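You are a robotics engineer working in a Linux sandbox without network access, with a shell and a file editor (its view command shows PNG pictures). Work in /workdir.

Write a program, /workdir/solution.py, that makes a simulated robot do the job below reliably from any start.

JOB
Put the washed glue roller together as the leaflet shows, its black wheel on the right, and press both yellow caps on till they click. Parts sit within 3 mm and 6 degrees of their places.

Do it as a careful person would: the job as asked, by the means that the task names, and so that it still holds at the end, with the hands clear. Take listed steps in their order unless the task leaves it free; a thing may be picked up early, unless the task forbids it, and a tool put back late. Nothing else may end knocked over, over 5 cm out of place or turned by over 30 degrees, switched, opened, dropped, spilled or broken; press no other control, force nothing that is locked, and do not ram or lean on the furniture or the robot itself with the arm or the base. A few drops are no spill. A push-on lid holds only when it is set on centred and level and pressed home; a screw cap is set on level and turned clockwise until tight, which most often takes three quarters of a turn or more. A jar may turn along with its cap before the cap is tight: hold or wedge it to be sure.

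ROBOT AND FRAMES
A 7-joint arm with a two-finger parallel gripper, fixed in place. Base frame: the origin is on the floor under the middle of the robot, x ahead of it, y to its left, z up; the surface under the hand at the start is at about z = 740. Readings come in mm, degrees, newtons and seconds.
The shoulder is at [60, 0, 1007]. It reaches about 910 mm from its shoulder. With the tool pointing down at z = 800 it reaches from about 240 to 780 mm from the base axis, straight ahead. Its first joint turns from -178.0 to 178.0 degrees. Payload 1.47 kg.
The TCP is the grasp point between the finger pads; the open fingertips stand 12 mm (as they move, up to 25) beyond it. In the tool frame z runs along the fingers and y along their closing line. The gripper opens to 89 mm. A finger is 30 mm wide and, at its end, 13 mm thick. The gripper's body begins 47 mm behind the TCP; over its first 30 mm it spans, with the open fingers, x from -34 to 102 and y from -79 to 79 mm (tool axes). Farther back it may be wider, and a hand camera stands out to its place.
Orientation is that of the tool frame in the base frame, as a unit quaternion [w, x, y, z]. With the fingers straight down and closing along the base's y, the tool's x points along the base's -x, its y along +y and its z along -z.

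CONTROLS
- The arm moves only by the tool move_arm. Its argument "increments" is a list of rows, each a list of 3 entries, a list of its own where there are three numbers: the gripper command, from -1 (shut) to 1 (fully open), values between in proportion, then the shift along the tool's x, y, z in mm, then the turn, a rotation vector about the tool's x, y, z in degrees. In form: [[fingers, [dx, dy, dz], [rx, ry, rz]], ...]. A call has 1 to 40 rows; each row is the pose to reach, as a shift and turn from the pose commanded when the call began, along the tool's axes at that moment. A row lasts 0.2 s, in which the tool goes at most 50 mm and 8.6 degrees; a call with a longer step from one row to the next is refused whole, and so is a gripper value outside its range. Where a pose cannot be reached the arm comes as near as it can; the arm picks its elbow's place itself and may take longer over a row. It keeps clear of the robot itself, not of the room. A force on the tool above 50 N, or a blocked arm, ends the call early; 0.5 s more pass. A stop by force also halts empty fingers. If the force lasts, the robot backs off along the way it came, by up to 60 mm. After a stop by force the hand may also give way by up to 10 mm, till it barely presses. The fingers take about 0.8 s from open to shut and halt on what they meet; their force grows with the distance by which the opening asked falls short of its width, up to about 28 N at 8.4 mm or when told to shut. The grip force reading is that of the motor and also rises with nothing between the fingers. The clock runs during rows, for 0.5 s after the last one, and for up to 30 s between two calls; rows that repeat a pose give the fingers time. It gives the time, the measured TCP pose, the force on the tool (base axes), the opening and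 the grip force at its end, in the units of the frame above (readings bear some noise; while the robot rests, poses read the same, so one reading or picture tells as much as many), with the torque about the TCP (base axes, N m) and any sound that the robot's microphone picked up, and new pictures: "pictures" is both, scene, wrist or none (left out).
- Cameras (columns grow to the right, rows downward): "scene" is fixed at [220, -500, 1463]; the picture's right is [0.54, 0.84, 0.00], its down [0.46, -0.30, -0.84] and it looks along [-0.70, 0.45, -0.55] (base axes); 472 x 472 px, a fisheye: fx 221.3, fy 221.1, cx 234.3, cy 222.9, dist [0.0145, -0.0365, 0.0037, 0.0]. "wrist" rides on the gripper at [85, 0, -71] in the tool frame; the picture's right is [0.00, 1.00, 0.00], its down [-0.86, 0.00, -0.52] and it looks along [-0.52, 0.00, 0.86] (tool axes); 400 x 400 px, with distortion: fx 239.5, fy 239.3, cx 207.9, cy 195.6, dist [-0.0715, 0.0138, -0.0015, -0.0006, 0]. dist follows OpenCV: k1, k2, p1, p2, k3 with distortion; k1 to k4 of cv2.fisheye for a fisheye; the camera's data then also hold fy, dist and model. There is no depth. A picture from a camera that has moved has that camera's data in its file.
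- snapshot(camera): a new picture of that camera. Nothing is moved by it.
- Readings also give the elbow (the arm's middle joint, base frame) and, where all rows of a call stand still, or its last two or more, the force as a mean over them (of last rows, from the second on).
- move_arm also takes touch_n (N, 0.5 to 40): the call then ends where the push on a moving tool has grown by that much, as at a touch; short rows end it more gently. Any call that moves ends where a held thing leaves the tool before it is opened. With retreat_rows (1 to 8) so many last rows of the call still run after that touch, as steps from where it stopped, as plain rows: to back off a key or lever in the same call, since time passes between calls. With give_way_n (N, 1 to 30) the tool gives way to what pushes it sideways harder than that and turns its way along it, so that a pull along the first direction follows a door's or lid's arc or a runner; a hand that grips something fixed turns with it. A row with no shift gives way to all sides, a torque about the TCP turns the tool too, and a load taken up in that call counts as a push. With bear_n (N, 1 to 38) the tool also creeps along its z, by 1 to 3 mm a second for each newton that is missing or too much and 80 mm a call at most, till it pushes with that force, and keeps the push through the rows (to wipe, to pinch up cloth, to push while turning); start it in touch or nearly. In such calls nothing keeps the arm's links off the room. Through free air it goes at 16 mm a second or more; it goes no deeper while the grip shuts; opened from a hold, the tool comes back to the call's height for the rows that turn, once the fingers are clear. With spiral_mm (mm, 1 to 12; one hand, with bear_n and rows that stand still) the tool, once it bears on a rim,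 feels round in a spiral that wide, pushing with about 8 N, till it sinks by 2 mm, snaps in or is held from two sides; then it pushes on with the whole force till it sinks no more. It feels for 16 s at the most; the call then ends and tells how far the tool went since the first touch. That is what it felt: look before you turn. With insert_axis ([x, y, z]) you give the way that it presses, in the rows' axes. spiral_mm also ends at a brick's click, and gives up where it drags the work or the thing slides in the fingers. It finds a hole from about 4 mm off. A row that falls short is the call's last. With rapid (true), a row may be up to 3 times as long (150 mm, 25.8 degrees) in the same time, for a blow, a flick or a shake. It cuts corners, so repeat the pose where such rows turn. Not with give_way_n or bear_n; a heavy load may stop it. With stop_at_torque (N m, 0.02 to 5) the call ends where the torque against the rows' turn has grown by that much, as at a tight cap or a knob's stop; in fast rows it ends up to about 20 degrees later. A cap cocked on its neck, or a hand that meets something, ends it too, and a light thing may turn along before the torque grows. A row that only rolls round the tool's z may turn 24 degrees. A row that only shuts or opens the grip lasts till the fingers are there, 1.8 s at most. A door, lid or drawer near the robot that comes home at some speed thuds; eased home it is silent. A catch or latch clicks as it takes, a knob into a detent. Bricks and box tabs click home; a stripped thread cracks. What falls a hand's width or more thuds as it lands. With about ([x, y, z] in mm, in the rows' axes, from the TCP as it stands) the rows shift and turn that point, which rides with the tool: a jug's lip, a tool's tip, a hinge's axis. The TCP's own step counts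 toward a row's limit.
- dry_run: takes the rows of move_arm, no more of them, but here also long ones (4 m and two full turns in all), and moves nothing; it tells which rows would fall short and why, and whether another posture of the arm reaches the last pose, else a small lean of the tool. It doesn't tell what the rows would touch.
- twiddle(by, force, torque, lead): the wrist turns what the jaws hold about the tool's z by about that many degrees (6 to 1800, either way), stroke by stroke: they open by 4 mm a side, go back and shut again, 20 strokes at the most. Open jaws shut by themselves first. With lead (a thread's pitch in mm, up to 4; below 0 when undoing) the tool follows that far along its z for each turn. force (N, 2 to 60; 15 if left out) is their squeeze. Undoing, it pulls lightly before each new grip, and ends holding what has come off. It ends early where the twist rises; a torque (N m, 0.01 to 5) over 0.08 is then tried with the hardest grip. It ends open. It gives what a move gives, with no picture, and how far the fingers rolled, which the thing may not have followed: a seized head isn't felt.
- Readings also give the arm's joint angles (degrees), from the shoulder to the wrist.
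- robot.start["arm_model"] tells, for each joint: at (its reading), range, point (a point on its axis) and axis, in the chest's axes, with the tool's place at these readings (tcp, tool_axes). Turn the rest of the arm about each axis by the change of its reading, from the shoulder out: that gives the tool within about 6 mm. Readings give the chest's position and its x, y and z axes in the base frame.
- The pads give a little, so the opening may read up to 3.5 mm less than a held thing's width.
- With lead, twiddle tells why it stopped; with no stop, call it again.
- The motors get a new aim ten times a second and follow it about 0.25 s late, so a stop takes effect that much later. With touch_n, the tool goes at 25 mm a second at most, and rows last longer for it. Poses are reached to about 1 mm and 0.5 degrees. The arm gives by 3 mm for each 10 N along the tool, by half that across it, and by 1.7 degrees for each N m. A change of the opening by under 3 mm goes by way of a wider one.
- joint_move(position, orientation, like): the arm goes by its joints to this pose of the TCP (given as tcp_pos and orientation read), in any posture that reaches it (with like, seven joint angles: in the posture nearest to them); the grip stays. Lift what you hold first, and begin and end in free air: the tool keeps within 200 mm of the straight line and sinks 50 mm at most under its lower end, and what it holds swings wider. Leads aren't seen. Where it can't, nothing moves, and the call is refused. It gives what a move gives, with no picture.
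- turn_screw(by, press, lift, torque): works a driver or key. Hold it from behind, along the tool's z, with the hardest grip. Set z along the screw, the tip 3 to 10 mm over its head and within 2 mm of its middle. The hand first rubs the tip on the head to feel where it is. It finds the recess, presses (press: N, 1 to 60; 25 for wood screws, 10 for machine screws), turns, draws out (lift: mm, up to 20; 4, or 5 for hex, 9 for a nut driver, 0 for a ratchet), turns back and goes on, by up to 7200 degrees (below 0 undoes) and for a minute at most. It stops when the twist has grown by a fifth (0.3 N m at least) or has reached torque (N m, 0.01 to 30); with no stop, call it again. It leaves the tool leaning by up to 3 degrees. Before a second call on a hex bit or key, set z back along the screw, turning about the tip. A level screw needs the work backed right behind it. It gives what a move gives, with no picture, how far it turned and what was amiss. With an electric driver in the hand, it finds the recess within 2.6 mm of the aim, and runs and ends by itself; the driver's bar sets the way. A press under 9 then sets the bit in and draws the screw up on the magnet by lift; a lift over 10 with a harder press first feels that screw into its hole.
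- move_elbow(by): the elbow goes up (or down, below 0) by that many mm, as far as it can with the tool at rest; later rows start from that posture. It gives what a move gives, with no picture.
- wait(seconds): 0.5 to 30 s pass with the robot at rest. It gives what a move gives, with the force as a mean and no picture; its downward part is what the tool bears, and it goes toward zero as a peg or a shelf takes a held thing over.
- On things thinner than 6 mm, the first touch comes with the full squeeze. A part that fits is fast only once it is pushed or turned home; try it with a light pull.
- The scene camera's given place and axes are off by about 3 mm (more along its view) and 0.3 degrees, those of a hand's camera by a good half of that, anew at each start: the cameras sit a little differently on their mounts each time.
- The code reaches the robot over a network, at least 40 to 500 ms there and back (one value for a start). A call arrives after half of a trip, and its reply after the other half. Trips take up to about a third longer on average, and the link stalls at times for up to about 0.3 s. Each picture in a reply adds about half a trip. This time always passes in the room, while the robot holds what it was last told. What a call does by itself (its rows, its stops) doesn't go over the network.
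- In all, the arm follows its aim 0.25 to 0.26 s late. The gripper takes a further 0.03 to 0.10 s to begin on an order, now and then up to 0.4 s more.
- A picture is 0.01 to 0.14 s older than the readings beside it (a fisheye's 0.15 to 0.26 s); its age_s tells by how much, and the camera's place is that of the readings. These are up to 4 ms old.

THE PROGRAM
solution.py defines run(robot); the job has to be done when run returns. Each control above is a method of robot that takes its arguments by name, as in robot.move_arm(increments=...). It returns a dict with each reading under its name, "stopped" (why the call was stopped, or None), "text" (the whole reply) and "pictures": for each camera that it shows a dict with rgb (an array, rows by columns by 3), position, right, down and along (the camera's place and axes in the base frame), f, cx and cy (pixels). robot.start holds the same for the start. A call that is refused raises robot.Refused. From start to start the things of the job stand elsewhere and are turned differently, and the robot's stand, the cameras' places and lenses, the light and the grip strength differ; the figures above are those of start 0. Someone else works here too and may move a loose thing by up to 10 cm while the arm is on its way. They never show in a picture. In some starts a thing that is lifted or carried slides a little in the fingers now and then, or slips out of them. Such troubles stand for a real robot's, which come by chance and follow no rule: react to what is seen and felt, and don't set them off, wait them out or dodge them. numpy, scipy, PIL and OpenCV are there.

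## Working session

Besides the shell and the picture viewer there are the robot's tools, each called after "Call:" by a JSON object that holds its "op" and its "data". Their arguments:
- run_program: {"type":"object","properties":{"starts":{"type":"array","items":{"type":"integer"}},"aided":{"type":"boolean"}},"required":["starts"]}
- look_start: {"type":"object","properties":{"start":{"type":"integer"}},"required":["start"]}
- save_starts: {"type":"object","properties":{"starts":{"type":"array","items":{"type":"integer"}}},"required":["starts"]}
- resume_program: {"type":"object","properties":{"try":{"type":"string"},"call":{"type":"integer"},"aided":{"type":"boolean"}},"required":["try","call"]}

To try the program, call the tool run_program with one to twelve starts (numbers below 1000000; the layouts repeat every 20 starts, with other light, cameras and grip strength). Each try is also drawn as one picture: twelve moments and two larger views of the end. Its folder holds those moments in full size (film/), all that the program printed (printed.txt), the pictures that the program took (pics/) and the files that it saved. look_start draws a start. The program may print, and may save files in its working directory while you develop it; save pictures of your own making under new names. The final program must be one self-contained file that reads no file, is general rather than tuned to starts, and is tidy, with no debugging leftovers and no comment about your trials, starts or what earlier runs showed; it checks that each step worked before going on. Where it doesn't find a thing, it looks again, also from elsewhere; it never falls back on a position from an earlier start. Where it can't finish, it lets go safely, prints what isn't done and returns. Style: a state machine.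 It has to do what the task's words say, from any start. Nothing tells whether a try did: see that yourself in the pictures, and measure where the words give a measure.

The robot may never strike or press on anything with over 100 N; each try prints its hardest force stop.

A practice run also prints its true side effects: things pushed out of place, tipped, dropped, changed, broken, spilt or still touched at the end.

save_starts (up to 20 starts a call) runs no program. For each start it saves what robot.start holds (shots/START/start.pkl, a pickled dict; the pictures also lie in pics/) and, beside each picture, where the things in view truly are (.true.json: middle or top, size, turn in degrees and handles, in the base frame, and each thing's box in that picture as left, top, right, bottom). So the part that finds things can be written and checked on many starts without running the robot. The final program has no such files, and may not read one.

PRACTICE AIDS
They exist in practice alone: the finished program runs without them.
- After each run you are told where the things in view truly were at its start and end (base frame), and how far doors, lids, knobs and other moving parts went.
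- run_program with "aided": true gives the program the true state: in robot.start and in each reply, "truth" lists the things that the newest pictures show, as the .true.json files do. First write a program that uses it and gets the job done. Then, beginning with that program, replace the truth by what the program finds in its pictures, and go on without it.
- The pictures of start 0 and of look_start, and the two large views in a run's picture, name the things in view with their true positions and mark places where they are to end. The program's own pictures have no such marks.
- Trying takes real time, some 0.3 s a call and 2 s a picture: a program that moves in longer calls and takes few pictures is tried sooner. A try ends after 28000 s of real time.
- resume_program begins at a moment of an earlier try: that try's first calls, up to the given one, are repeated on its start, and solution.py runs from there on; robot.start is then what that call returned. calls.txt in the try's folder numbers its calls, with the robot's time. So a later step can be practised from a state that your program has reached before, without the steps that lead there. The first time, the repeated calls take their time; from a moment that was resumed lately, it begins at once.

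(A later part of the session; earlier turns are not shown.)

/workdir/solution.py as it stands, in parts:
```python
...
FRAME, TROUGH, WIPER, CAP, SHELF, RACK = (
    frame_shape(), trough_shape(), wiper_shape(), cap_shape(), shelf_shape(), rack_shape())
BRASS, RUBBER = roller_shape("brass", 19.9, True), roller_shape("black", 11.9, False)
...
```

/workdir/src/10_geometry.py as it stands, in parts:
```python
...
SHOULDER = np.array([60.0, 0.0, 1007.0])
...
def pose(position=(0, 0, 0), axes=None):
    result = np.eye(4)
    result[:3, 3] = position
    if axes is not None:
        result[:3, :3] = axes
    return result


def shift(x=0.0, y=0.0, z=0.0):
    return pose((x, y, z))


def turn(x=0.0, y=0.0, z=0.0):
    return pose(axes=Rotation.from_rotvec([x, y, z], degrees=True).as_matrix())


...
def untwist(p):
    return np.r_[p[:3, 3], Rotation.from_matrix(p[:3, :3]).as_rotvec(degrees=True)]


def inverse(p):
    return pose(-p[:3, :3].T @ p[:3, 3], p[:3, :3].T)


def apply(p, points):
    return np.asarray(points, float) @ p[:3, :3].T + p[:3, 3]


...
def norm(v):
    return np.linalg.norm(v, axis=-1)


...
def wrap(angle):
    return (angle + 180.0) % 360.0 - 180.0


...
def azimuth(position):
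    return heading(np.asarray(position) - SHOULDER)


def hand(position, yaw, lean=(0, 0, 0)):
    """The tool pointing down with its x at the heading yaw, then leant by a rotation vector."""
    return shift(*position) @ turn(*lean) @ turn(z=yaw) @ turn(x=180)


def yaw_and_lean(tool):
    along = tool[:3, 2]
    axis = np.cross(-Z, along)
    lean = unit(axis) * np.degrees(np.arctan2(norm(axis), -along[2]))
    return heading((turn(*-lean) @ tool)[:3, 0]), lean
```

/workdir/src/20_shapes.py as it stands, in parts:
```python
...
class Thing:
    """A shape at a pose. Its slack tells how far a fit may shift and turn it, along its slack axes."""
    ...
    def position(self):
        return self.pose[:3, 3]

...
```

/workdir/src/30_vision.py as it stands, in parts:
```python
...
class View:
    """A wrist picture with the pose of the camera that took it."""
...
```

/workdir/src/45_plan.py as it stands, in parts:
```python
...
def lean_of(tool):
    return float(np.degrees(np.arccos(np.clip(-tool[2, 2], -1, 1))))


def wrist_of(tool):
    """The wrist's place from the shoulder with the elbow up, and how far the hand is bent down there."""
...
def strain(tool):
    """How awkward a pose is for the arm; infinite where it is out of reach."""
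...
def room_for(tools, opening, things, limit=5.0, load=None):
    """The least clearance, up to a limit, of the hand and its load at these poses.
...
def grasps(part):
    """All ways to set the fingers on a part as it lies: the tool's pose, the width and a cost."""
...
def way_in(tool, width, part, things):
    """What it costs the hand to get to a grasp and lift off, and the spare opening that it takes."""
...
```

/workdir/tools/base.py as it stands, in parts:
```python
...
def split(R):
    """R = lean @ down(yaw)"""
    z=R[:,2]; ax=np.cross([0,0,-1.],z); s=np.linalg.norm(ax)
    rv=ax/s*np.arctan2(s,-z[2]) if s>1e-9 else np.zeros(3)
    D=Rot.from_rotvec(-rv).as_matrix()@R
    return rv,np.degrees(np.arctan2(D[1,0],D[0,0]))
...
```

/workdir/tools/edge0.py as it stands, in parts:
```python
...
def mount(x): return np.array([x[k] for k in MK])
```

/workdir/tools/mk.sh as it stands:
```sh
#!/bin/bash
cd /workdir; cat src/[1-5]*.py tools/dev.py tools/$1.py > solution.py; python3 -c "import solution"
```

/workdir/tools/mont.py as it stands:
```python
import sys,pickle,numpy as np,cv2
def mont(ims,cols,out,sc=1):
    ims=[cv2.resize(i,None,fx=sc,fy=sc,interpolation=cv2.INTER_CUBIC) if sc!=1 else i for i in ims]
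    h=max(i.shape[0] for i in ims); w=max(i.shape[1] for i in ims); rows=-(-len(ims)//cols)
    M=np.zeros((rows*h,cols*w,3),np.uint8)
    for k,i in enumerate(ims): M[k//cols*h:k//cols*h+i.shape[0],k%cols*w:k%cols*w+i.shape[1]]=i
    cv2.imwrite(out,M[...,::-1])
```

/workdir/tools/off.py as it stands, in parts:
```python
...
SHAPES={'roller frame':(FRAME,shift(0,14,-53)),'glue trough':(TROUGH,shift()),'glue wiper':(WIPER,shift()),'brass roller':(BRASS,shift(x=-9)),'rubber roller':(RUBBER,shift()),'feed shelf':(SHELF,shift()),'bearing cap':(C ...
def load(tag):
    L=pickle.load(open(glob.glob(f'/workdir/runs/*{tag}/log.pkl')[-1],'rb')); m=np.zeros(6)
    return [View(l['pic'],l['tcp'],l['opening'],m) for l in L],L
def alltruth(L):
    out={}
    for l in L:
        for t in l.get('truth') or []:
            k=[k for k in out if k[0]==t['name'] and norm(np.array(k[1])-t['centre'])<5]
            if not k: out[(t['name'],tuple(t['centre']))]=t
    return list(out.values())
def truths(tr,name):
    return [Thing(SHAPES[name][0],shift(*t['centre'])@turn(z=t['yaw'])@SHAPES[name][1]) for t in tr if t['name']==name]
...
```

View /workdir/out/a.png

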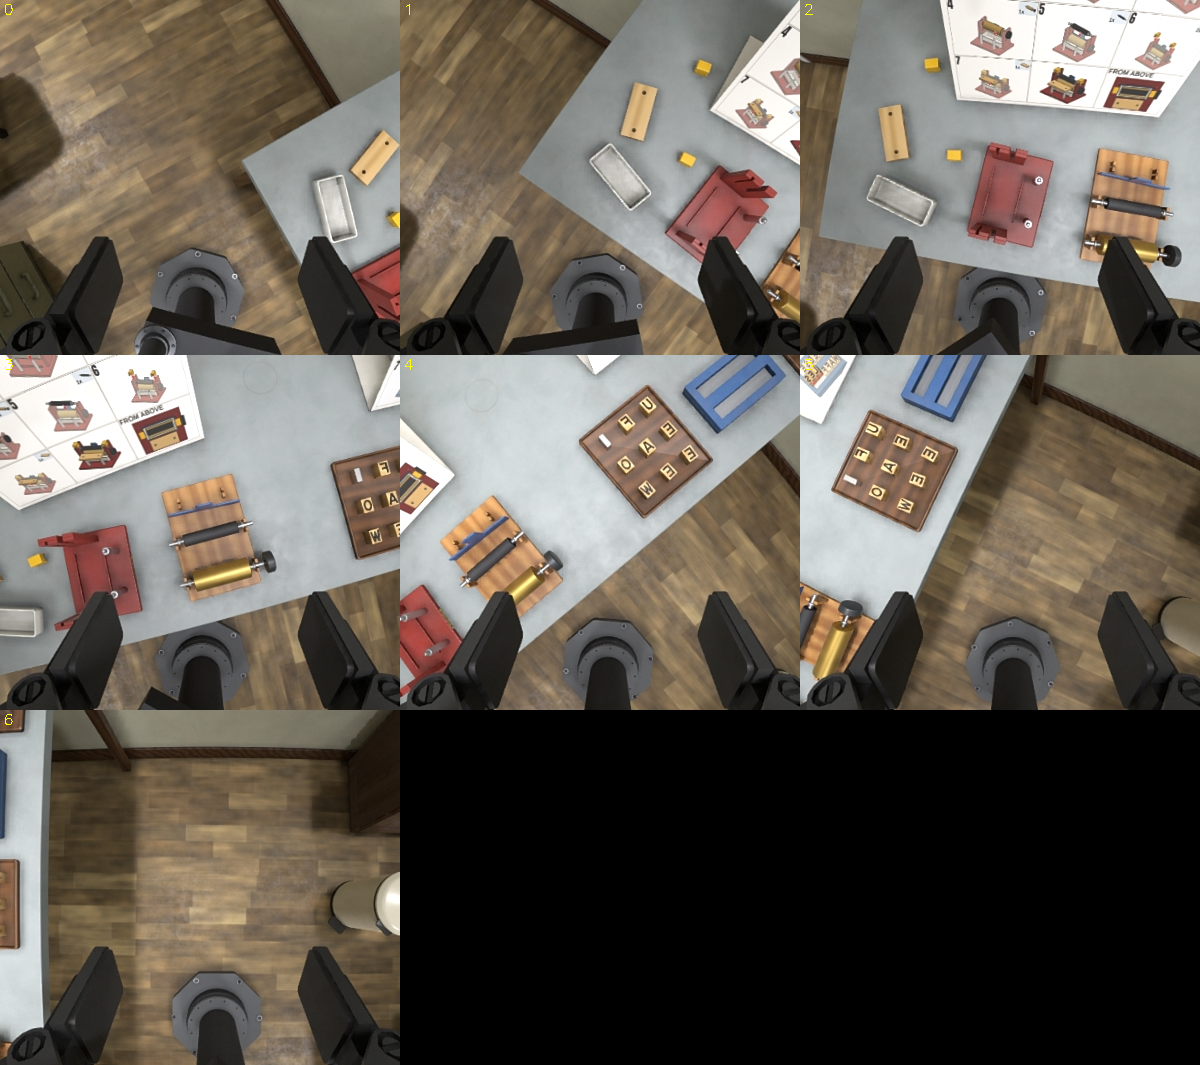

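```bash
cd /workdir && export OMP_NUM_THREADS=1 OPENBLAS_NUM_THREADS=1 && cat > tools/t7.py <<'E'
exec(open('/workdir/tools/off.py').read())
for s in range(120,140):
    V,L=load(f'start{s}'); tr=alltruth(L)
    print(s, ' | '.join(f"{t['name'].split()[-1][:4]} {t['centre'][0]:.0f},{t['centre'][1]:.0f} {t['yaw']:.0f} r{np.hypot(t['centre'][0]-60,t['centre'][1]):.0f}" for t in sorted(tr,key=lambda t:t['name']) if t['name'] in ('roller frame','glue trough','rubber roller','bearing cap','feed shelf','roller leaflet')))
E
python3 tools/t7.py
```

```text
120 cap 209,727 -132 r742 | cap 219,644 38 r663 | shel 104,681 80 r682 | trou 17,522 -16 r524 | fram 237,458 -79 r491 | leaf 485,595 -45 r731 | roll 399,271 -45 r434
121 cap 492,397 66 r587 | cap 517,327 44 r562 | shel 433,305 -90 r482 | trou 335,295 -117 r403 | fram 416,95 -80 r368 | leaf 664,199 -93 r636 | roll 424,-140 -90 r390
122 cap 267,564 97 r601 | cap 230,686 -158 r707 | shel 339,627 -38 r686 | trou 175,481 -72 r495 | fram 355,400 29 r497 | roll 575,236 -45 r566
123 cap 201,598 2 r614 | cap 353,550 27 r623 | shel 484,478 -39 r639 | trou 234,505 -137 r534 | fram 357,379 147 r482 | roll 540,271 -45 r551
124 cap 473,265 29 r491 | cap 539,215 28 r525 | shel 512,362 -117 r579 | trou 368,325 163 r448 | fram 428,67 -83 r374 | leaf 705,17 -96 r645 | roll 424,-190 -90 r411
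125 cap 439,217 -69 r437 | cap 467,143 -132 r431 | shel 507,288 -85 r532 | trou 336,273 69 r388 | fram 389,-26 -97 r330 | leaf 686,55 -93 r628 | roll 424,-240 -90 r436
126 cap 571,254 128 r571 | cap 755,433 -49 r819 | shel 604,416 -102 r685 | trou 471,378 -77 r558 | fram 522,122 -2 r478 | leaf 858,89 -84 r803 | roll 574,-90 -90 r522
127 cap 198,643 154 r658 | cap 231,704 -152 r724 | shel 145,536 -46 r543 | trou 85,459 -67 r460 | fram 307,409 -31 r478 | leaf 534,537 -39 r716 | roll 469,201 -45 r456
128 cap 127,711 -9 r714 | cap 324,629 56 r682 | shel 176,533 34 r545 | trou 33,598 174 r599 | fram 278,406 -37 r461 | leaf 590,526 -28 r747 | roll 469,271 -45 r491
129 cap 246,671 -102 r696 | cap 188,513 89 r529 | shel 80,649 139 r649 | trou 16,578 150 r580 | fram 332,447 -17 r523 | leaf 571,602 -49 r790 | roll 469,271 -45 r491
130 cap 317,711 -81 r756 | cap 314,504 27 r564 | shel 174,556 -161 r568 | trou 92,450 113 r451 | fram 285,324 158 r394 | leaf 513,536 -48 r702 | roll 505,165 -45 r475
131 cap 384,738 -120 r806 | cap 315,557 -127 r613 | shel 238,670 -115 r693 | trou 177,544 -61 r556 | fram 359,425 41 r520 | leaf 607,590 -40 r805 | roll 540,271 -45 r551
132 cap 688,288 104 r691 | cap 502,240 176 r503 | shel 480,369 75 r559 | trou 333,374 -48 r463 | fram 437,76 -34 r385 | leaf 679,-39 -85 r620 | roll 424,-140 -90 r390
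133 cap 168,692 -99 r700 | cap 378,639 -137 r714 | shel 313,684 32 r729 | trou 134,529 82 r534 | fram 367,424 -168 r523 | roll 540,271 -45 r551
134 cap 267,709 104 r739 | cap 347,662 -57 r722 | shel 404,581 -38 r675 | trou 274,581 -44 r619 | fram 343,376 146 r471 | roll 540,271 -45 r551
135 cap 188,753 -11 r764 | cap 270,602 -45 r638 | shel 137,615 -30 r620 | trou 42,580 136 r580 | fram 256,442 -49 r484 | leaf 578,546 -33 r753 | roll 469,271 -45 r491
136 cap 223,553 -131 r577 | cap 278,545 116 r587 | shel 12,600 -166 r602 | trou 112,511 173 r514 | fram 251,364 57 r411 | leaf 409,680 -63 r764 | roll 434,236 -45 r442
137 cap 224,647 -92 r667 | cap 270,619 177 r654 | shel 73,626 -7 r626 | trou 148,522 39 r529 | fram 303,412 -6 r478 | leaf 525,593 -46 r754 | roll 469,271 -45 r491
138 cap 459,445 116 r598 | cap 533,337 71 r581 | shel 470,304 89 r510 | trou 327,352 -65 r442 | fram 407,120 -13 r367 | leaf 717,208 -102 r689 | roll 424,-90 -90 r375
139 cap 159,609 -72 r617 | cap 203,583 90 r600 | shel 66,606 -52 r606 | trou -13,523 168 r528 | fram 258,352 -112 r404 | leaf 458,608 -38 r727 | roll 434,236 -45 r442
```

```bash
cd /workdir && export OMP_NUM_THREADS=1 OPENBLAS_NUM_THREADS=1 && cat > tools/t8.py <<'E'
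exec(open('/workdir/tools/off.py').read())
V,L=load('start131'); tr=alltruth(L)
T={n:truths(tr,n) for n in SHAPES}
lf=[Thing(LEAFLET,shift(*t['centre'][:2],740)@turn(z=t['yaw'])@shift(y=-96)@turn(x=-30)) for t in tr if t['name']=='roller leaflet']
c=[t for t in T['bearing cap'] if t.position[1]>700][0]
print(apply(inverse(lf[0].pose),c.position), apply(lf[0].pose,[(-210,0,0),(-210,0,298)]))
for tool,w,cost in grasps(c):
    s=strain(tool)
    if s<np.inf and cost in (0,3,5):
        print(w,cost,'lean %.0f roll %.0f strain %.1f %.1f'%(lean_of(tool),wrap(yaw_and_lean(tool)[0]-azimuth(tool[:3,3])),s,strain(tool@shift(z=-70))),'wrist %.0f bend %.0f'%(norm(wrist_of(tool)[0]),wrist_of(tool)[1]),[round(room_for([t],w+9,lf,30),1) for t in (tool,tool@shift(z=-45),shift(z=40)@tool)], way_in(tool,w,c,lf))
E
python3 tools/t8.py
```

```text
[-265.96   52.19   41.68] [[384.42 651.45 740.  ]
 [480.2  765.59 998.08]]
28 3.0 lean 24 roll -6 strain 1.3 0.0 wrist 633 bend 39 [np.float64(-13.3), np.float64(-7.6), np.float64(-9.5)] (inf, 0)
28 3.0 lean 30 roll -6 strain 0.2 0.0 wrist 615 bend 25 [np.float64(-13.7), np.float64(-7.3), np.float64(-8.7)] (inf, 0)
28 3.0 lean 37 roll -6 strain 0.2 0.5 wrist 600 bend 13 [np.float64(-13.3), np.float64(-5.4), np.float64(-8.4)] (inf, 0)
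28 3.0 lean 45 roll -6 strain 1.5 1.3 wrist 588 bend -0 [np.float64(-13.0), np.float64(7.1), np.float64(-7.1)] (inf, 0)
28 3.0 lean 53 roll -6 strain 2.9 3.6 wrist 582 bend -14 [np.float64(-12.0), np.float64(8.6), np.float64(-4.6)] (inf, 0)
28 3.0 lean 60 roll -6 strain 4.0 4.0 wrist 579 bend -25 [np.float64(-13.1), np.float64(8.0), np.float64(-2.9)] (inf, 0)
```

```bash
cd /workdir && cat > src/50_arm.py <<'E'


# ---------------------------------------------------------------- moving

def polar(tool):
    """Azimuth, radius, height, roll and lean of the tool, as seen from the shoulder."""
    angle = azimuth(tool[:3, 3])
    roll, lean = yaw_and_lean(turn(z=-angle) @ tool)
    return np.r_[angle, norm((tool[:3, 3] - SHOULDER)[:2]), tool[2, 3], roll, lean[:2]]


def from_polar(p):
    return shift(*SHOULDER[:2]) @ turn(z=p[0]) @ hand((p[1], 0, p[2]), p[3], (*p[4:], 0))


def way(start, goal, step=40.0, last_joint=0.0):
    """Poses a row apart that swing round the shoulder, the wrist rolling the way it has room for."""
    a, b = polar(start), polar(goal)
    a[3], b[3] = (wrap(roll + last_joint) - last_joint if abs(wrap(b[3] - a[3])) < 20 or k == 0 else roll
                  for k, roll in enumerate((a[3], b[3])))
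    rough = [from_polar(p) for p in np.linspace(a, b, 7)]
    moves = np.array([untwist(inverse(p) @ q) for p, q in zip(rough, rough[1:])])
    count = 1 + int(6 * max(norm(moves[:, :3]).max() / step, norm(moves[:, 3:]).max() / 7.5))
    return [from_polar(p) for p in np.linspace(a, b, count + 1)[1:]]


class Arm:
    """The robot. Each move is worked out from the measured pose, so errors do not add up."""

    def __init__(self, robot):
        self.robot, self.reading = robot, robot.start
        self.grip = 1.0
        self.mount = np.zeros(6)
        self.clicks = 0

    @property
    def tool(self):
        w, x, y, z = self.reading["orientation"]
        return pose(self.reading["tcp_pos"], Rotation.from_quat([x, y, z, w]).as_matrix())

    @property
    def opening(self):
        return self.reading["gripper_width"]

    def follow(self, start, poses, **options):
        """Go through the poses, one to a row. Returns why the arm stopped early, or None."""
        while poses:
            batch, poses = poses[:20], poses[20:]
            steps = [untwist(inverse(start) @ p) for p in batch]
            rows = [[self.grip, step[:3].tolist(), step[3:].tolist()] for step in steps]
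            self.reading = self.robot.move_arm(increments=rows, **options)
            self.clicks += any(line.startswith("heard") and ("snap" in line or "click" in line)
                               for line in self.reading["text"].splitlines())
            if self.reading["stopped"]:
                return self.reading["stopped"]
            start = batch[-1]
        return None

    def go(self, goal, step=40.0, start=None, **options):
        start = self.tool if start is None else start
        return self.follow(start, way(start, goal, step, self.reading["joint angles"][6]) + [goal], **options)

    def stay(self, rows, **options):
        return self.follow(self.tool, [self.tool] * rows, **options)

    def open_to(self, opening):
        self.grip = float(np.clip(opening / 44.5 - 1, -1, 1))
        self.stay(3)

    def look(self):
        picture = self.robot.snapshot(camera="wrist")["pictures"]["wrist"]
        return View(picture, self.tool[:3, 3], self.opening, self.mount)
E
cat > tools/dev.py <<'E'


# ---- development helpers
import pickle,time
np.set_printoptions(precision=2,suppress=True,linewidth=170)
LOG=[]
_look=Arm.look
def _logged(self):
    v=_look(self); LOG.append(dict(pic=v.data,tcp=self.tool[:3,3].copy(),opening=self.opening,mount=self.mount.copy(),t=self.reading['t'])); return v
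Arm.look=_logged
def save(): pickle.dump(LOG,open('log.pkl','wb'))
SHAPES={'roller frame':(FRAME,shift(0,14,-53)),'glue trough':(TROUGH,shift()),'glue wiper':(WIPER,shift()),'brass roller':(BRASS,shift(x=-9)),'rubber roller':(RUBBER,shift()),'feed shelf':(SHELF,shift()),'bearing cap':(CAP,shift())}
def truths(tr,name):
    return [Thing(SHAPES[name][0],shift(*t['centre'])@turn(z=t['yaw'])@SHAPES[name][1]) for t in tr if t['name']==name]
E
cat > tools/ex8.py <<'E'
def run(robot):
    a=Arm(robot)
    def rep(tag,goal):
        r=a.reading; print(tag,'t',r['t'],'off',untwist(inverse(goal)@a.tool),r['joint angles'],'w %.0f b %.0f'%(norm(wrist_of(goal)[0]),wrist_of(goal)[1]),r['stopped'])
    def dry(goal):
        s=untwist(inverse(a.tool)@goal); r=robot.dry_run(increments=[[1,s[:3].tolist(),s[3:].tolist()]]); print('DRY',{k:v for k,v in r.items() if k not in('pictures','truth')})
    def go(tag,*p):
        g=from_polar(np.array(p,float)); a.go(g); rep(tag,g)
    go('home',100,450,1050,0,0,0)
    dry(from_polar([100,600,900,0,0,0])); dry(from_polar([100,780,900,0,0,0]))
    go('far',100,780,900,0,0,0); print(a.reading['text'])
    t=a.tool; a.stay(3); rep('stay',t)
    go('back',100,600,900,0,0,0)
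    go('again',100,600,900,0,0,0)
    for r,z,roll,lx,ly in ((806,790,0,0,-30),(806,790,0,0,-45),(806,790,0,0,-60),(600,900,0,0,0),(400,850,0,0,-20),(400,850,0,0,-40),(400,850,0,0,-60),(450,950,0,0,0),(450,850,90,45,0),(450,850,90,-45,0),(450,850,-120,30,-30),(450,850,150,0,40),(450,950,0,0,0),(330,850,0,0,-15),(330,850,0,0,-30),(330,850,60,10,-30),(300,900,-60,-20,-20),(450,950,0,0,0)):
        go(f'{r} {z} {roll} {lx} {ly}',110,r,z,roll,lx,ly)
    g=from_polar([110,450,1050,0,0,0]); a.go(g)
    q=Rotation.from_matrix(g[:3,:3]).as_quat()
    a.reading=robot.joint_move(position=g[:3,3].tolist(),orientation=[q[3],*q[:3]],like=[110,-10,0,110,0,80,0]); rep('jm',g)
E
sed -i 's/\[1-5\]/[1-8]/' tools/mk.sh && tools/mk.sh ex8
```

```text
(no output)
```

Call:
{"op": "run_program", "data": {"starts": [5], "aided": true}}

```text
start 5: the program ran to its end; ended at 74 s after 31 calls; force stops 0; side effects: none; picture: runs/012_start5/film.png
truly, at the start (base frame, mm): roller frame middle [389.0, -26.0, 793.0], turned -97.0 degrees; glue trough middle [336.0, 273.0, 754.0], turned 69.0 degrees; glue wiper middle [498.0, -240.0, 774.0], turned -90.0 degrees; brass roller middle [344.0, -249.0, 778.0], turned -90.0 degrees; rubber roller middle [424.0, -240.0, 774.0], turned -90.0 degrees; feed shelf middle [507.0, 288.0, 745.0], turned -85.0 degrees; bearing cap middle [439.0, 217.0, 750.0], turned -69.0 degrees; bearing cap middle [467.0, 143.0, 750.0], turned -132.0 degrees; roller leaflet middle [686.0, 55.0, 873.0], turned -93.0 degrees
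truly, at the end (base frame, mm): roller frame middle [389.0, -26.0, 793.0], turned -97.0 degrees; glue trough middle [336.0, 273.0, 754.0], turned 69.0 degrees; glue wiper middle [498.0, -240.0, 774.0], turned -90.0 degrees; brass roller middle [344.0, -249.0, 778.0], turned -90.0 degrees; rubber roller middle [424.0, -240.0, 774.0], turned -90.0 degrees; feed shelf middle [507.0, 288.0, 745.0], turned -85.0 degrees; bearing cap middle [439.0, 217.0, 750.0], turned -69.0 degrees; bearing cap middle [467.0, 143.0, 750.0], turned -132.0 degrees
[ 0.28 -0.37  0.7   0.12 -0.4  -0.14] [62.7, 38.9, 50.1, 88.0, -31.1, 68.2, 18.4] w 542 b 62 None
806 790 0 0 -30 t 17.6 off [-1.13 -1.56  1.19  0.01 -0.12 -0.15] [91.3, 70.8, 36.7, 55.2, -51.0, 35.8, 22.4] w 618 b 27 None
806 790 0 0 -45 t 19.0 off [ 1.01  2.85 -0.97 -0.05  0.03  0.32] [91.0, 65.9, 24.3, 67.1, -68.5, 10.4, 46.7] w 586 b -1 None
806 790 0 0 -60 t 20.7 off [-0.39  0.19 -1.08  0.21 -0.03 -0.48] [122.3, 70.1, -30.0, 73.6, -29.4, -26.7, 51.5] w 577 b -24 None
600 900 0 0 0 t 23.1 off [ 0.63 -2.95 -2.4   0.13  0.19  0.3 ] [78.4, 35.1, 41.7, 88.6, -24.7, 65.7, 15.4] w 542 b 62 None
400 850 0 0 -20 t 25.9 off [-2.02  4.35  1.93 -0.02 -0.16 -0.01] [109.4, -10.6, -0.1, 159.0, 0.9, 11.8, -1.6] w 249 b 12 None
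400 850 0 0 -40 t 27.6 off [ 0.25 -2.67  1.91  0.25  0.1  -0.02] [106.8, -5.0, 3.0, 171.1, -1.4, -26.0, 1.3] w 184 b -26 None
400 850 0 0 -60 t 29.0 off [ 1.2  -1.53 -0.51 -0.35  0.19 -0.07] [101.5, 22.2, 9.5, 172.5, 2.5, -74.6, -3.8] w 178 b -75 None
450 950 0 0 0 t 31.6 off [-2.28  1.41  0.2   0.22 -0.29 -0.11] [124.4, -3.0, -14.4, 123.3, -0.8, 60.0, 0.2] w 419 b 60 None
450 850 90 45 0 t 35.1 off [ 0.37  1.08 -0.48 -0.22 -0.15 -0.16] [107.1, 18.1, -16.9, 121.1, 50.7, 70.6, -140.3] w 425 b 61 None
450 850 90 -45 0 t 39.5 off [ 0.17 -0.48  0.54  0.07 -0.    0.03] [89.2, 23.5, 43.3, 120.1, -58.2, 78.2, -35.2] w 425 b 61 None
450 850 -120 30 -30 t 47.3 off [-0.69 -1.03  2.48 -0.2   0.28  0.  ] [61.7, 1.3, 39.2, 144.6, 79.4, 33.0, 41.4] w 316 b 13 None
450 850 150 0 40 t 55.9 off [ 1.06 -0.54 -0.18 -0.15 -0.01 -0.47] [73.8, 50.1, 52.0, 84.2, -26.5, 103.4, -129.1] w 556 b 97 None
450 950 0 0 0 t 61.6 off [-0.34 -0.12 -1.5  -0.23 -0.12  0.05] [65.9, -3.6, 43.3, 122.8, 2.6, 60.0, -1.9] w 419 b 60 None
330 850 0 0 -15 t 64.0 off [1.44 1.88 1.42 0.03 0.11 0.21] [113.7, -24.1, -5.3, 167.4, -4.6, 21.6, 2.8] w 202 b 22 None
330 850 0 0 -30 t 65.2 off [-0.49  0.18  0.29 -0.2  -0.16  0.06] [109.4, -27.4, -1.9, 179.2, -7.1, -1.6, 4.8] w 142 b -2 None
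330 850 60 10 -30 t 67.6 off [-0.04 -1.05  0.38  0.16  0.45 -0.1 ] [131.8, -30.3, -43.2, 178.0, -29.5, -0.1, -52.5] w 183 b 6 None
300 900 -60 -20 -20 t 69.8 off [ -8.9   -8.01  27.15  16.76  -2.58 -58.98] [110.0, -39.9, 0.6, 177.7, -13.6, 16.8, 9.3] w 199 b 41 None
450 950 0 0 0 t 70.8 off [-102.42   -2.68   56.8    -3.85   19.     -2.56] [112.9, -30.2, -1.8, 164.5, -10.2, 27.1, 6.9] w 419 b 60 None
jm t 74.0 off [-0.95  0.09 -0.2  -0.09  0.07 -0.11] [112.7, -5.8, -2.5, 109.7, -0.3, 76.1, 0.2] w 473 b 76 None
```

```bash
cd /workdir && head -40 runs/012_start5/printed.txt
```

```text
home t 9.0 off [-0.24 -0.71 -0.8  -0.07 -0.09 -0.07] [29.0, -14.9, 63.6, 109.2, 13.5, 77.9, -11.0] w 473 b 76 None
DRY {'stopped': None, 'text': 'every row is in reach', 'every row is in reach': ''}
DRY {'stopped': None, 'text': 'would fall short: row 1 (row 1: the arm is stretched; short by 85.0 mm and 0.0 degrees; no clear posture reaches the last pose from here; it does with the tool turned by [30.0, 5.0, 0.0] degrees about the base axes)', 'would fall short': 'row 1 (row 1: the arm is stretched; short by 85.0 mm and 0.0 degrees; no clear posture reaches the last pose from here; it does with the tool turned by [30.0, 5.0, 0.0] degrees about the base axes)'}
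far t 11.5 off [-79.04  -5.26 -35.9    0.07   0.09   0.34] [93.1, 67.6, 43.1, 20.7, -39.4, 96.6, 7.5] w 718 b 88 None
t: 11.5
tcp_pos: [-66.9, 689.4, 935.9]
orientation: [-0.001, 0.645, 0.764, 0.0]
wrist_force: [0.4, 0.0, -0.1]
wrist_torque: [0.01, -0.01, -0.01]
gripper_width: 88.7
grasp_force: 0.0
joint angles: [93.1, 67.6, 43.1, 20.7, -39.4, 96.6, 7.5]
elbow: [9.5, 282.1, 1084.8]
out of reach, approached as far as the arm can: row 8 (row 8: the arm is stretched; short by 15.0 mm and 0.0 degrees)
joints allow a turn about the tool's z of: [170.0, -180.0]
chest position: [0.8, -0.6, 1006.2]
chest axes: [[1.0, 0.0001, 0.0], [-0.0001, 1.0, 0.0], [0.0, 0.0, 1.0]]
stay t 12.7 off [ 0.57  0.81  0.5  -0.18  0.15 -0.16] [93.2, 67.5, 43.0, 20.8, -39.4, 96.5, 7.4] w 649 b 92 None
back t 14.3 off [ 0.19  3.07 -2.1   0.06  0.25  0.02] [62.1, 38.5, 50.3, 88.5, -31.1, 67.7, 18.2] w 542 b 62 None
again t 15.3 off [ 0.28 -0.37  0.7   0.12 -0.4  -0.14] [62.7, 38.9, 50.1, 88.0, -31.1, 68.2, 18.4] w 542 b 62 None
806 790 0 0 -30 t 17.6 off [-1.13 -1.56  1.19  0.01 -0.12 -0.15] [91.3, 70.8, 36.7, 55.2, -51.0, 35.8, 22.4] w 618 b 27 None
806 790 0 0 -45 t 19.0 off [ 1.01  2.85 -0.97 -0.05  0.03  0.32] [91.0, 65.9, 24.3, 67.1, -68.5, 10.4, 46.7] w 586 b -1 None
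806 790 0 0 -60 t 20.7 off [-0.39  0.19 -1.08  0.21 -0.03 -0.48] [122.3, 70.1, -30.0, 73.6, -29.4, -26.7, 51.5] w 577 b -24 None
600 900 0 0 0 t 23.1 off [ 0.63 -2.95 -2.4   0.13  0.19  0.3 ] [78.4, 35.1, 41.7, 88.6, -24.7, 65.7, 15.4] w 542 b 62 None
400 850 0 0 -20 t 25.9 off [-2.02  4.35  1.93 -0.02 -0.16 -0.01] [109.4, -10.6, -0.1, 159.0, 0.9, 11.8, -1.6] w 249 b 12 None
400 850 0 0 -40 t 27.6 off [ 0.25 -2.67  1.91  0.25  0.1  -0.02] [106.8, -5.0, 3.0, 171.1, -1.4, -26.0, 1.3] w 184 b -26 None
400 850 0 0 -60 t 29.0 off [ 1.2  -1.53 -0.51 -0.35  0.19 -0.07] [101.5, 22.2, 9.5, 172.5, 2.5, -74.6, -3.8] w 178 b -75 None
450 950 0 0 0 t 31.6 off [-2.28  1.41  0.2   0.22 -0.29 -0.11] [124.4, -3.0, -14.4, 123.3, -0.8, 60.0, 0.2] w 419 b 60 None
450 850 90 45 0 t 35.1 off [ 0.37  1.08 -0.48 -0.22 -0.15 -0.16] [107.1, 18.1, -16.9, 121.1, 50.7, 70.6, -140.3] w 425 b 61 None
450 850 90 -45 0 t 39.5 off [ 0.17 -0.48  0.54  0.07 -0.    0.03] [89.2, 23.5, 43.3, 120.1, -58.2, 78.2, -35.2] w 425 b 61 None
450 850 -120 30 -30 t 47.3 off [-0.69 -1.03  2.48 -0.2   0.28  0.  ] [61.7, 1.3, 39.2, 144.6, 79.4, 33.0, 41.4] w 316 b 13 None
450 850 150 0 40 t 55.9 off [ 1.06 -0.54 -0.18 -0.15 -0.01 -0.47] [73.8, 50.1, 52.0, 84.2, -26.5, 103.4, -129.1] w 556 b 97 None
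450 950 0 0 0 t 61.6 off [-0.34 -0.12 -1.5  -0.23 -0.12  0.05] [65.9, -3.6, 43.3, 122.8, 2.6, 60.0, -1.9] w 419 b 60 None
330 850 0 0 -15 t 64.0 off [1.44 1.88 1.42 0.03 0.11 0.21] [113.7, -24.1, -5.3, 167.4, -4.6, 21.6, 2.8] w 202 b 22 None
330 850 0 0 -30 t 65.2 off [-0.49  0.18  0.29 -0.2  -0.16  0.06] [109.4, -27.4, -1.9, 179.2, -7.1, -1.6, 4.8] w 142 b -2 None
330 850 60 10 -30 t 67.6 off [-0.04 -1.05  0.38  0.16  0.45 -0.1 ] [131.8, -30.3, -43.2, 178.0, -29.5, -0.1, -52.5] w 183 b 6 None
300 900 -60 -20 -20 t 69.8 off [ -8.9   -8.01  27.15  16.76  -2.58 -58.98] [110.0, -39.9, 0.6, 177.7, -13.6, 16.8, 9.3] w 199 b 41 None
450 950 0 0 0 t 70.8 off [-102.42   -2.68   56.8    -3.85   19.     -2.56] [112.9, -30.2, -1.8, 164.5, -10.2, 27.1, 6.9] w 419 b 60 None
jm t 74.0 off [-0.95  0.09 -0.2  -0.09  0.07 -0.11] [112.7, -5.8, -2.5, 109.7, -0.3, 76.1, 0.2] w 473 b 76 None
```

```bash
cd /workdir && python3 - <<'E'
import pickle,numpy as np
for s in range(20):
    d=pickle.load(open(f'shots/{s}/start.pkl','rb')); p=np.array(d['tcp_pos']); az=np.degrees(np.arctan2(p[1],p[0]-60))
    import glob
    L=pickle.load(open(glob.glob(f'runs/*start{120+s}/log.pkl')[-1],'rb'))
    A=[np.degrees(np.arctan2(t['centre'][1],t['centre'][0]-60)) for l in L for t in l['truth'] or [] if t['name'] in ('roller frame','glue trough','rubber roller','bearing cap','feed shelf','brass roller')]
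    print(s,p,'az %.0f things %.0f..%.0f'%(az,min(A)-az,max(A)-az), d['joint angles'][6])
E
export OMP_NUM_THREADS=1 OPENBLAS_NUM_THREADS=1; python3 tools/t6.py "range(120,130)" > out/t6a.txt & python3 tools/t6.py "range(130,140)" > out/t6b.txt; wait; cat out/t6a.txt out/t6b.txt | sed 's/ [0-9]*s//g'
```

```text
0 [ 443.4  248.4 1077.8] az 33 things 3..62 -147.0
1 [ 417.4 -140.7 1072. ] az -21 things -6..68 154.9
2 [ 391.5  -21.9 1092.6] az -4 things 24..80 -140.1
3 [ 417.6  218.5 1020.3] az 31 things -6..45 -145.3
4 [ 386.3  -64.1 1052.5] az -11 things -24..58 160.0
5 [ 464.1 -134.3 1046.4] az -18 things -23..63 156.2
6 [ 438.  -148.6 1036.5] az -21 things 9..64 153.4
7 [  25.9  489.8 1000.9] az 94 things -73..-7 -86.0
8 [ 293.9  313.2 1006.1] az 53 things -23..39 -126.8
9 [ 415.   329.3 1023. ] az 43 things -13..52 -137.1
10 [ 104.1  374.2 1015. ] az 83 things -69..3 -96.8
11 [  30.5  511.8 1071.2] az 93 things -67..-15 -86.7
12 [ 478.3   52.9 1039.4] az 7 things -35..47 -145.3
13 [ 424.1  325.8 1053.7] az 42 things -16..40 -138.3
14 [ 106.   375.  1006.4] az 83 things -57..-9 -97.1
15 [ 137.2  349.6 1064.6] az 78 things -47..14 -102.9
16 [ 378.6  102.6 1105.7] az 18 things 10..77 -140.3
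17 [ 243.1  294.3 1033.5] az 58 things -28..31 -122.0
18 [ 291.7  426.4 1090.9] az 61 things -81..-9 -118.6
19 [ 374.9  112.  1086.5] az 20 things 9..78 -139.4
120 |gre w56+20 L12/12 d0 c1 |blu w3+20 L0/0 d0 c0 |bra w40+20 L0/10 d21 c4 |bla w24+20 L0/0 d0 c1 |yel w20+20 L18/18 d0 c4 |yel w20+20 L0/0 d0 c0 |bee w48+20 L0/0 d2 c0
121 |gre w56+20 L12/12 d0 c2 |blu w32+20 L30/21 d0 c12 |bra w40+20 L0/10 d21 c4 |bla w24+20 L0/0 d0 c1 |yel w20+20 L6/6 d0 c0 |yel w20+20 L0/0 d0 c0 |bee w48+20 L0/0 d2 c0
122 |gre w56+20 L12/12 d0 c1 |blu w3+20 L0/0 d0 c0 |bra w40+20 L0/10 d21 c4 |bla w24+20 L0/0 d0 c1 |yel w20+20 L0/0 d0 c0 |yel w20+20 L6/6 d0 c0 |bee w48+20 L0/0 d2 c1
123 |gre w56+20 L12/12 d0 c1 |blu w3+20 L0/0 d0 c0 |bra w40+20 L0/10 d21 c4 |bla w24+20 L0/0 d0 c1 |yel w20+20 L0/0 d0 c0 |yel w20+20 L0/0 d0 c0 |bee w48+20 L0/0 d2 c0
124 |gre w56+20 L12/12 d0 c1 |blu w3+20 L0/0 d0 c0 |bra w40+20 L0/10 d21 c4 |bla w24+20 L0/0 d0 c1 |yel w20+20 L0/0 d0 c0 |yel w20+20 L0/0 d0 c0 |bee w48+20 L0/0 d2 c0
125 |gre w56+20 L12/12 d0 c2 |blu w3+20 L0/0 d0 c0 |bra w40+20 L0/10 d21 c4 |bla w24+20 L0/0 d0 c1 |yel w20+20 L0/0 d0 c0 |yel w20+20 L0/0 d0 c0 |bee w48+20 L0/0 d2 c0
126 |gre w56+20 L12/12 d0 c1 |blu w3+9 L6/6 d0 c2 |bra w40+20 L0/10 d21 c4 |bla w24+20 L0/0 d0 c1 |yel w20+20 L0/0 d0 c0 |yel w20+20 L30/30 d0 c6 |bee w48+20 L0/0 d2 c1
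127 |gre w56+20 L12/12 d0 c1 |blu w3+20 L0/0 d0 c0 |bra w40+20 L0/10 d21 c4 |bla w24+20 L0/0 d0 c1 |yel w20+20 L0/0 d0 c0 |yel w20+20 L12/12 d0 c1 |bee w48+20 L0/0 d2 c0
128 |gre w56+20 L12/12 d0 c1 |blu w3+20 L0/0 d0 c0 |bra w40+20 L0/10 d21 c4 |bla w24+20 L0/0 d0 c1 |yel w20+20 L6/6 d0 c0 |yel w20+20 L0/0 d0 c0 |bee w48+20 L0/0 d2 c0
129 |gre w56+20 L12/12 d0 c1 |blu w3+20 L0/0 d0 c0 |bra w40+20 L0/10 d21 c4 |bla w24+20 L0/0 d0 c1 |yel w20+20 L0/0 d0 c1 |yel w20+20 L0/0 d0 c0 |bee w48+20 L0/0 d2 c0
130 |gre w56+20 L12/12 d0 c1 |blu w3+20 L0/0 d0 c0 |bra w40+20 L0/10 d21 c4 |bla w24+20 L0/0 d0 c1 |yel w20+9 L30/30 d0 c8 |yel w20+20 L0/0 d0 c0 |bee w48+20 L0/0 d2 c0
131 |gre w56+20 L12/12 d0 c1 |blu w3+20 L0/0 d0 c0 |bra w40+20 L0/10 d21 c4 |bla w24+20 L0/0 d0 c1 |yel NONE |yel w20+20 L0/0 d0 c0 |bee w48+20 L6/6 d2 c1
132 |gre w56+20 L12/12 d0 c1 |blu w3+20 L0/0 d0 c0 |bra w40+20 L0/10 d21 c4 |bla w24+20 L0/0 d0 c1 |yel w20+20 L6/6 d0 c0 |yel w20+20 L0/0 d0 c0 |bee w48+20 L0/0 d2 c0
133 |gre w56+20 L12/12 d0 c1 |blu w3+20 L0/0 d0 c0 |bra w40+20 L0/10 d21 c4 |bla w24+20 L0/0 d0 c1 |yel w20+20 L0/0 d0 c2 |yel w20+20 L12/12 d0 c2 |bee w48+20 L12/12 d2 c1
134 |gre w56+20 L12/12 d0 c1 |blu w3+20 L0/0 d0 c0 |bra w40+20 L0/10 d21 c4 |bla w24+20 L0/0 d0 c1 |yel w20+20 L18/18 d0 c3 |yel w20+20 L18/18 d0 c2 |bee w48+20 L0/0 d2 c0
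135 |gre w56+20 L12/12 d0 c1 |blu w3+20 L0/0 d0 c0 |bra w40+20 L0/10 d21 c4 |bla w24+20 L0/0 d0 c1 |yel w20+20 L18/18 d0 c2 |yel w28+20 L6/6 d0 c4 |bee w48+20 L0/0 d2 c0
136 |gre w56+20 L12/12 d0 c2 |blu w3+20 L0/0 d0 c0 |bra w40+20 L0/10 d21 c4 |bla w24+20 L0/0 d0 c1 |yel w20+20 L0/0 d0 c0 |yel w20+20 L0/0 d0 c0 |bee w48+20 L0/0 d2 c0
137 |gre w56+20 L12/12 d0 c1 |blu w3+20 L0/0 d0 c0 |bra w40+20 L0/10 d21 c4 |bla w24+20 L0/0 d0 c1 |yel w20+20 L0/0 d0 c0 |yel w20+20 L6/6 d0 c0 |bee w48+20 L0/0 d2 c0
138 |gre w56+20 L12/12 d0 c1 |blu w3+20 L0/0 d0 c0 |bra w40+20 L0/10 d21 c4 |bla w24+20 L0/0 d0 c1 |yel w20+20 L0/0 d0 c0 |yel w20+20 L0/0 d0 c0 |bee w48+20 L0/0 d2 c0
139 |gre w56+20 L12/12 d0 c2 |blu w3+20 L0/0 d0 c0 |bra w40+20 L0/10 d21 c4 |bla w24+20 L0/0 d0 c1 |yel w20+20 L0/0 d0 c0 |yel w20+20 L0/0 d0 c0 |bee w48+20 L0/0 d2 c0
```

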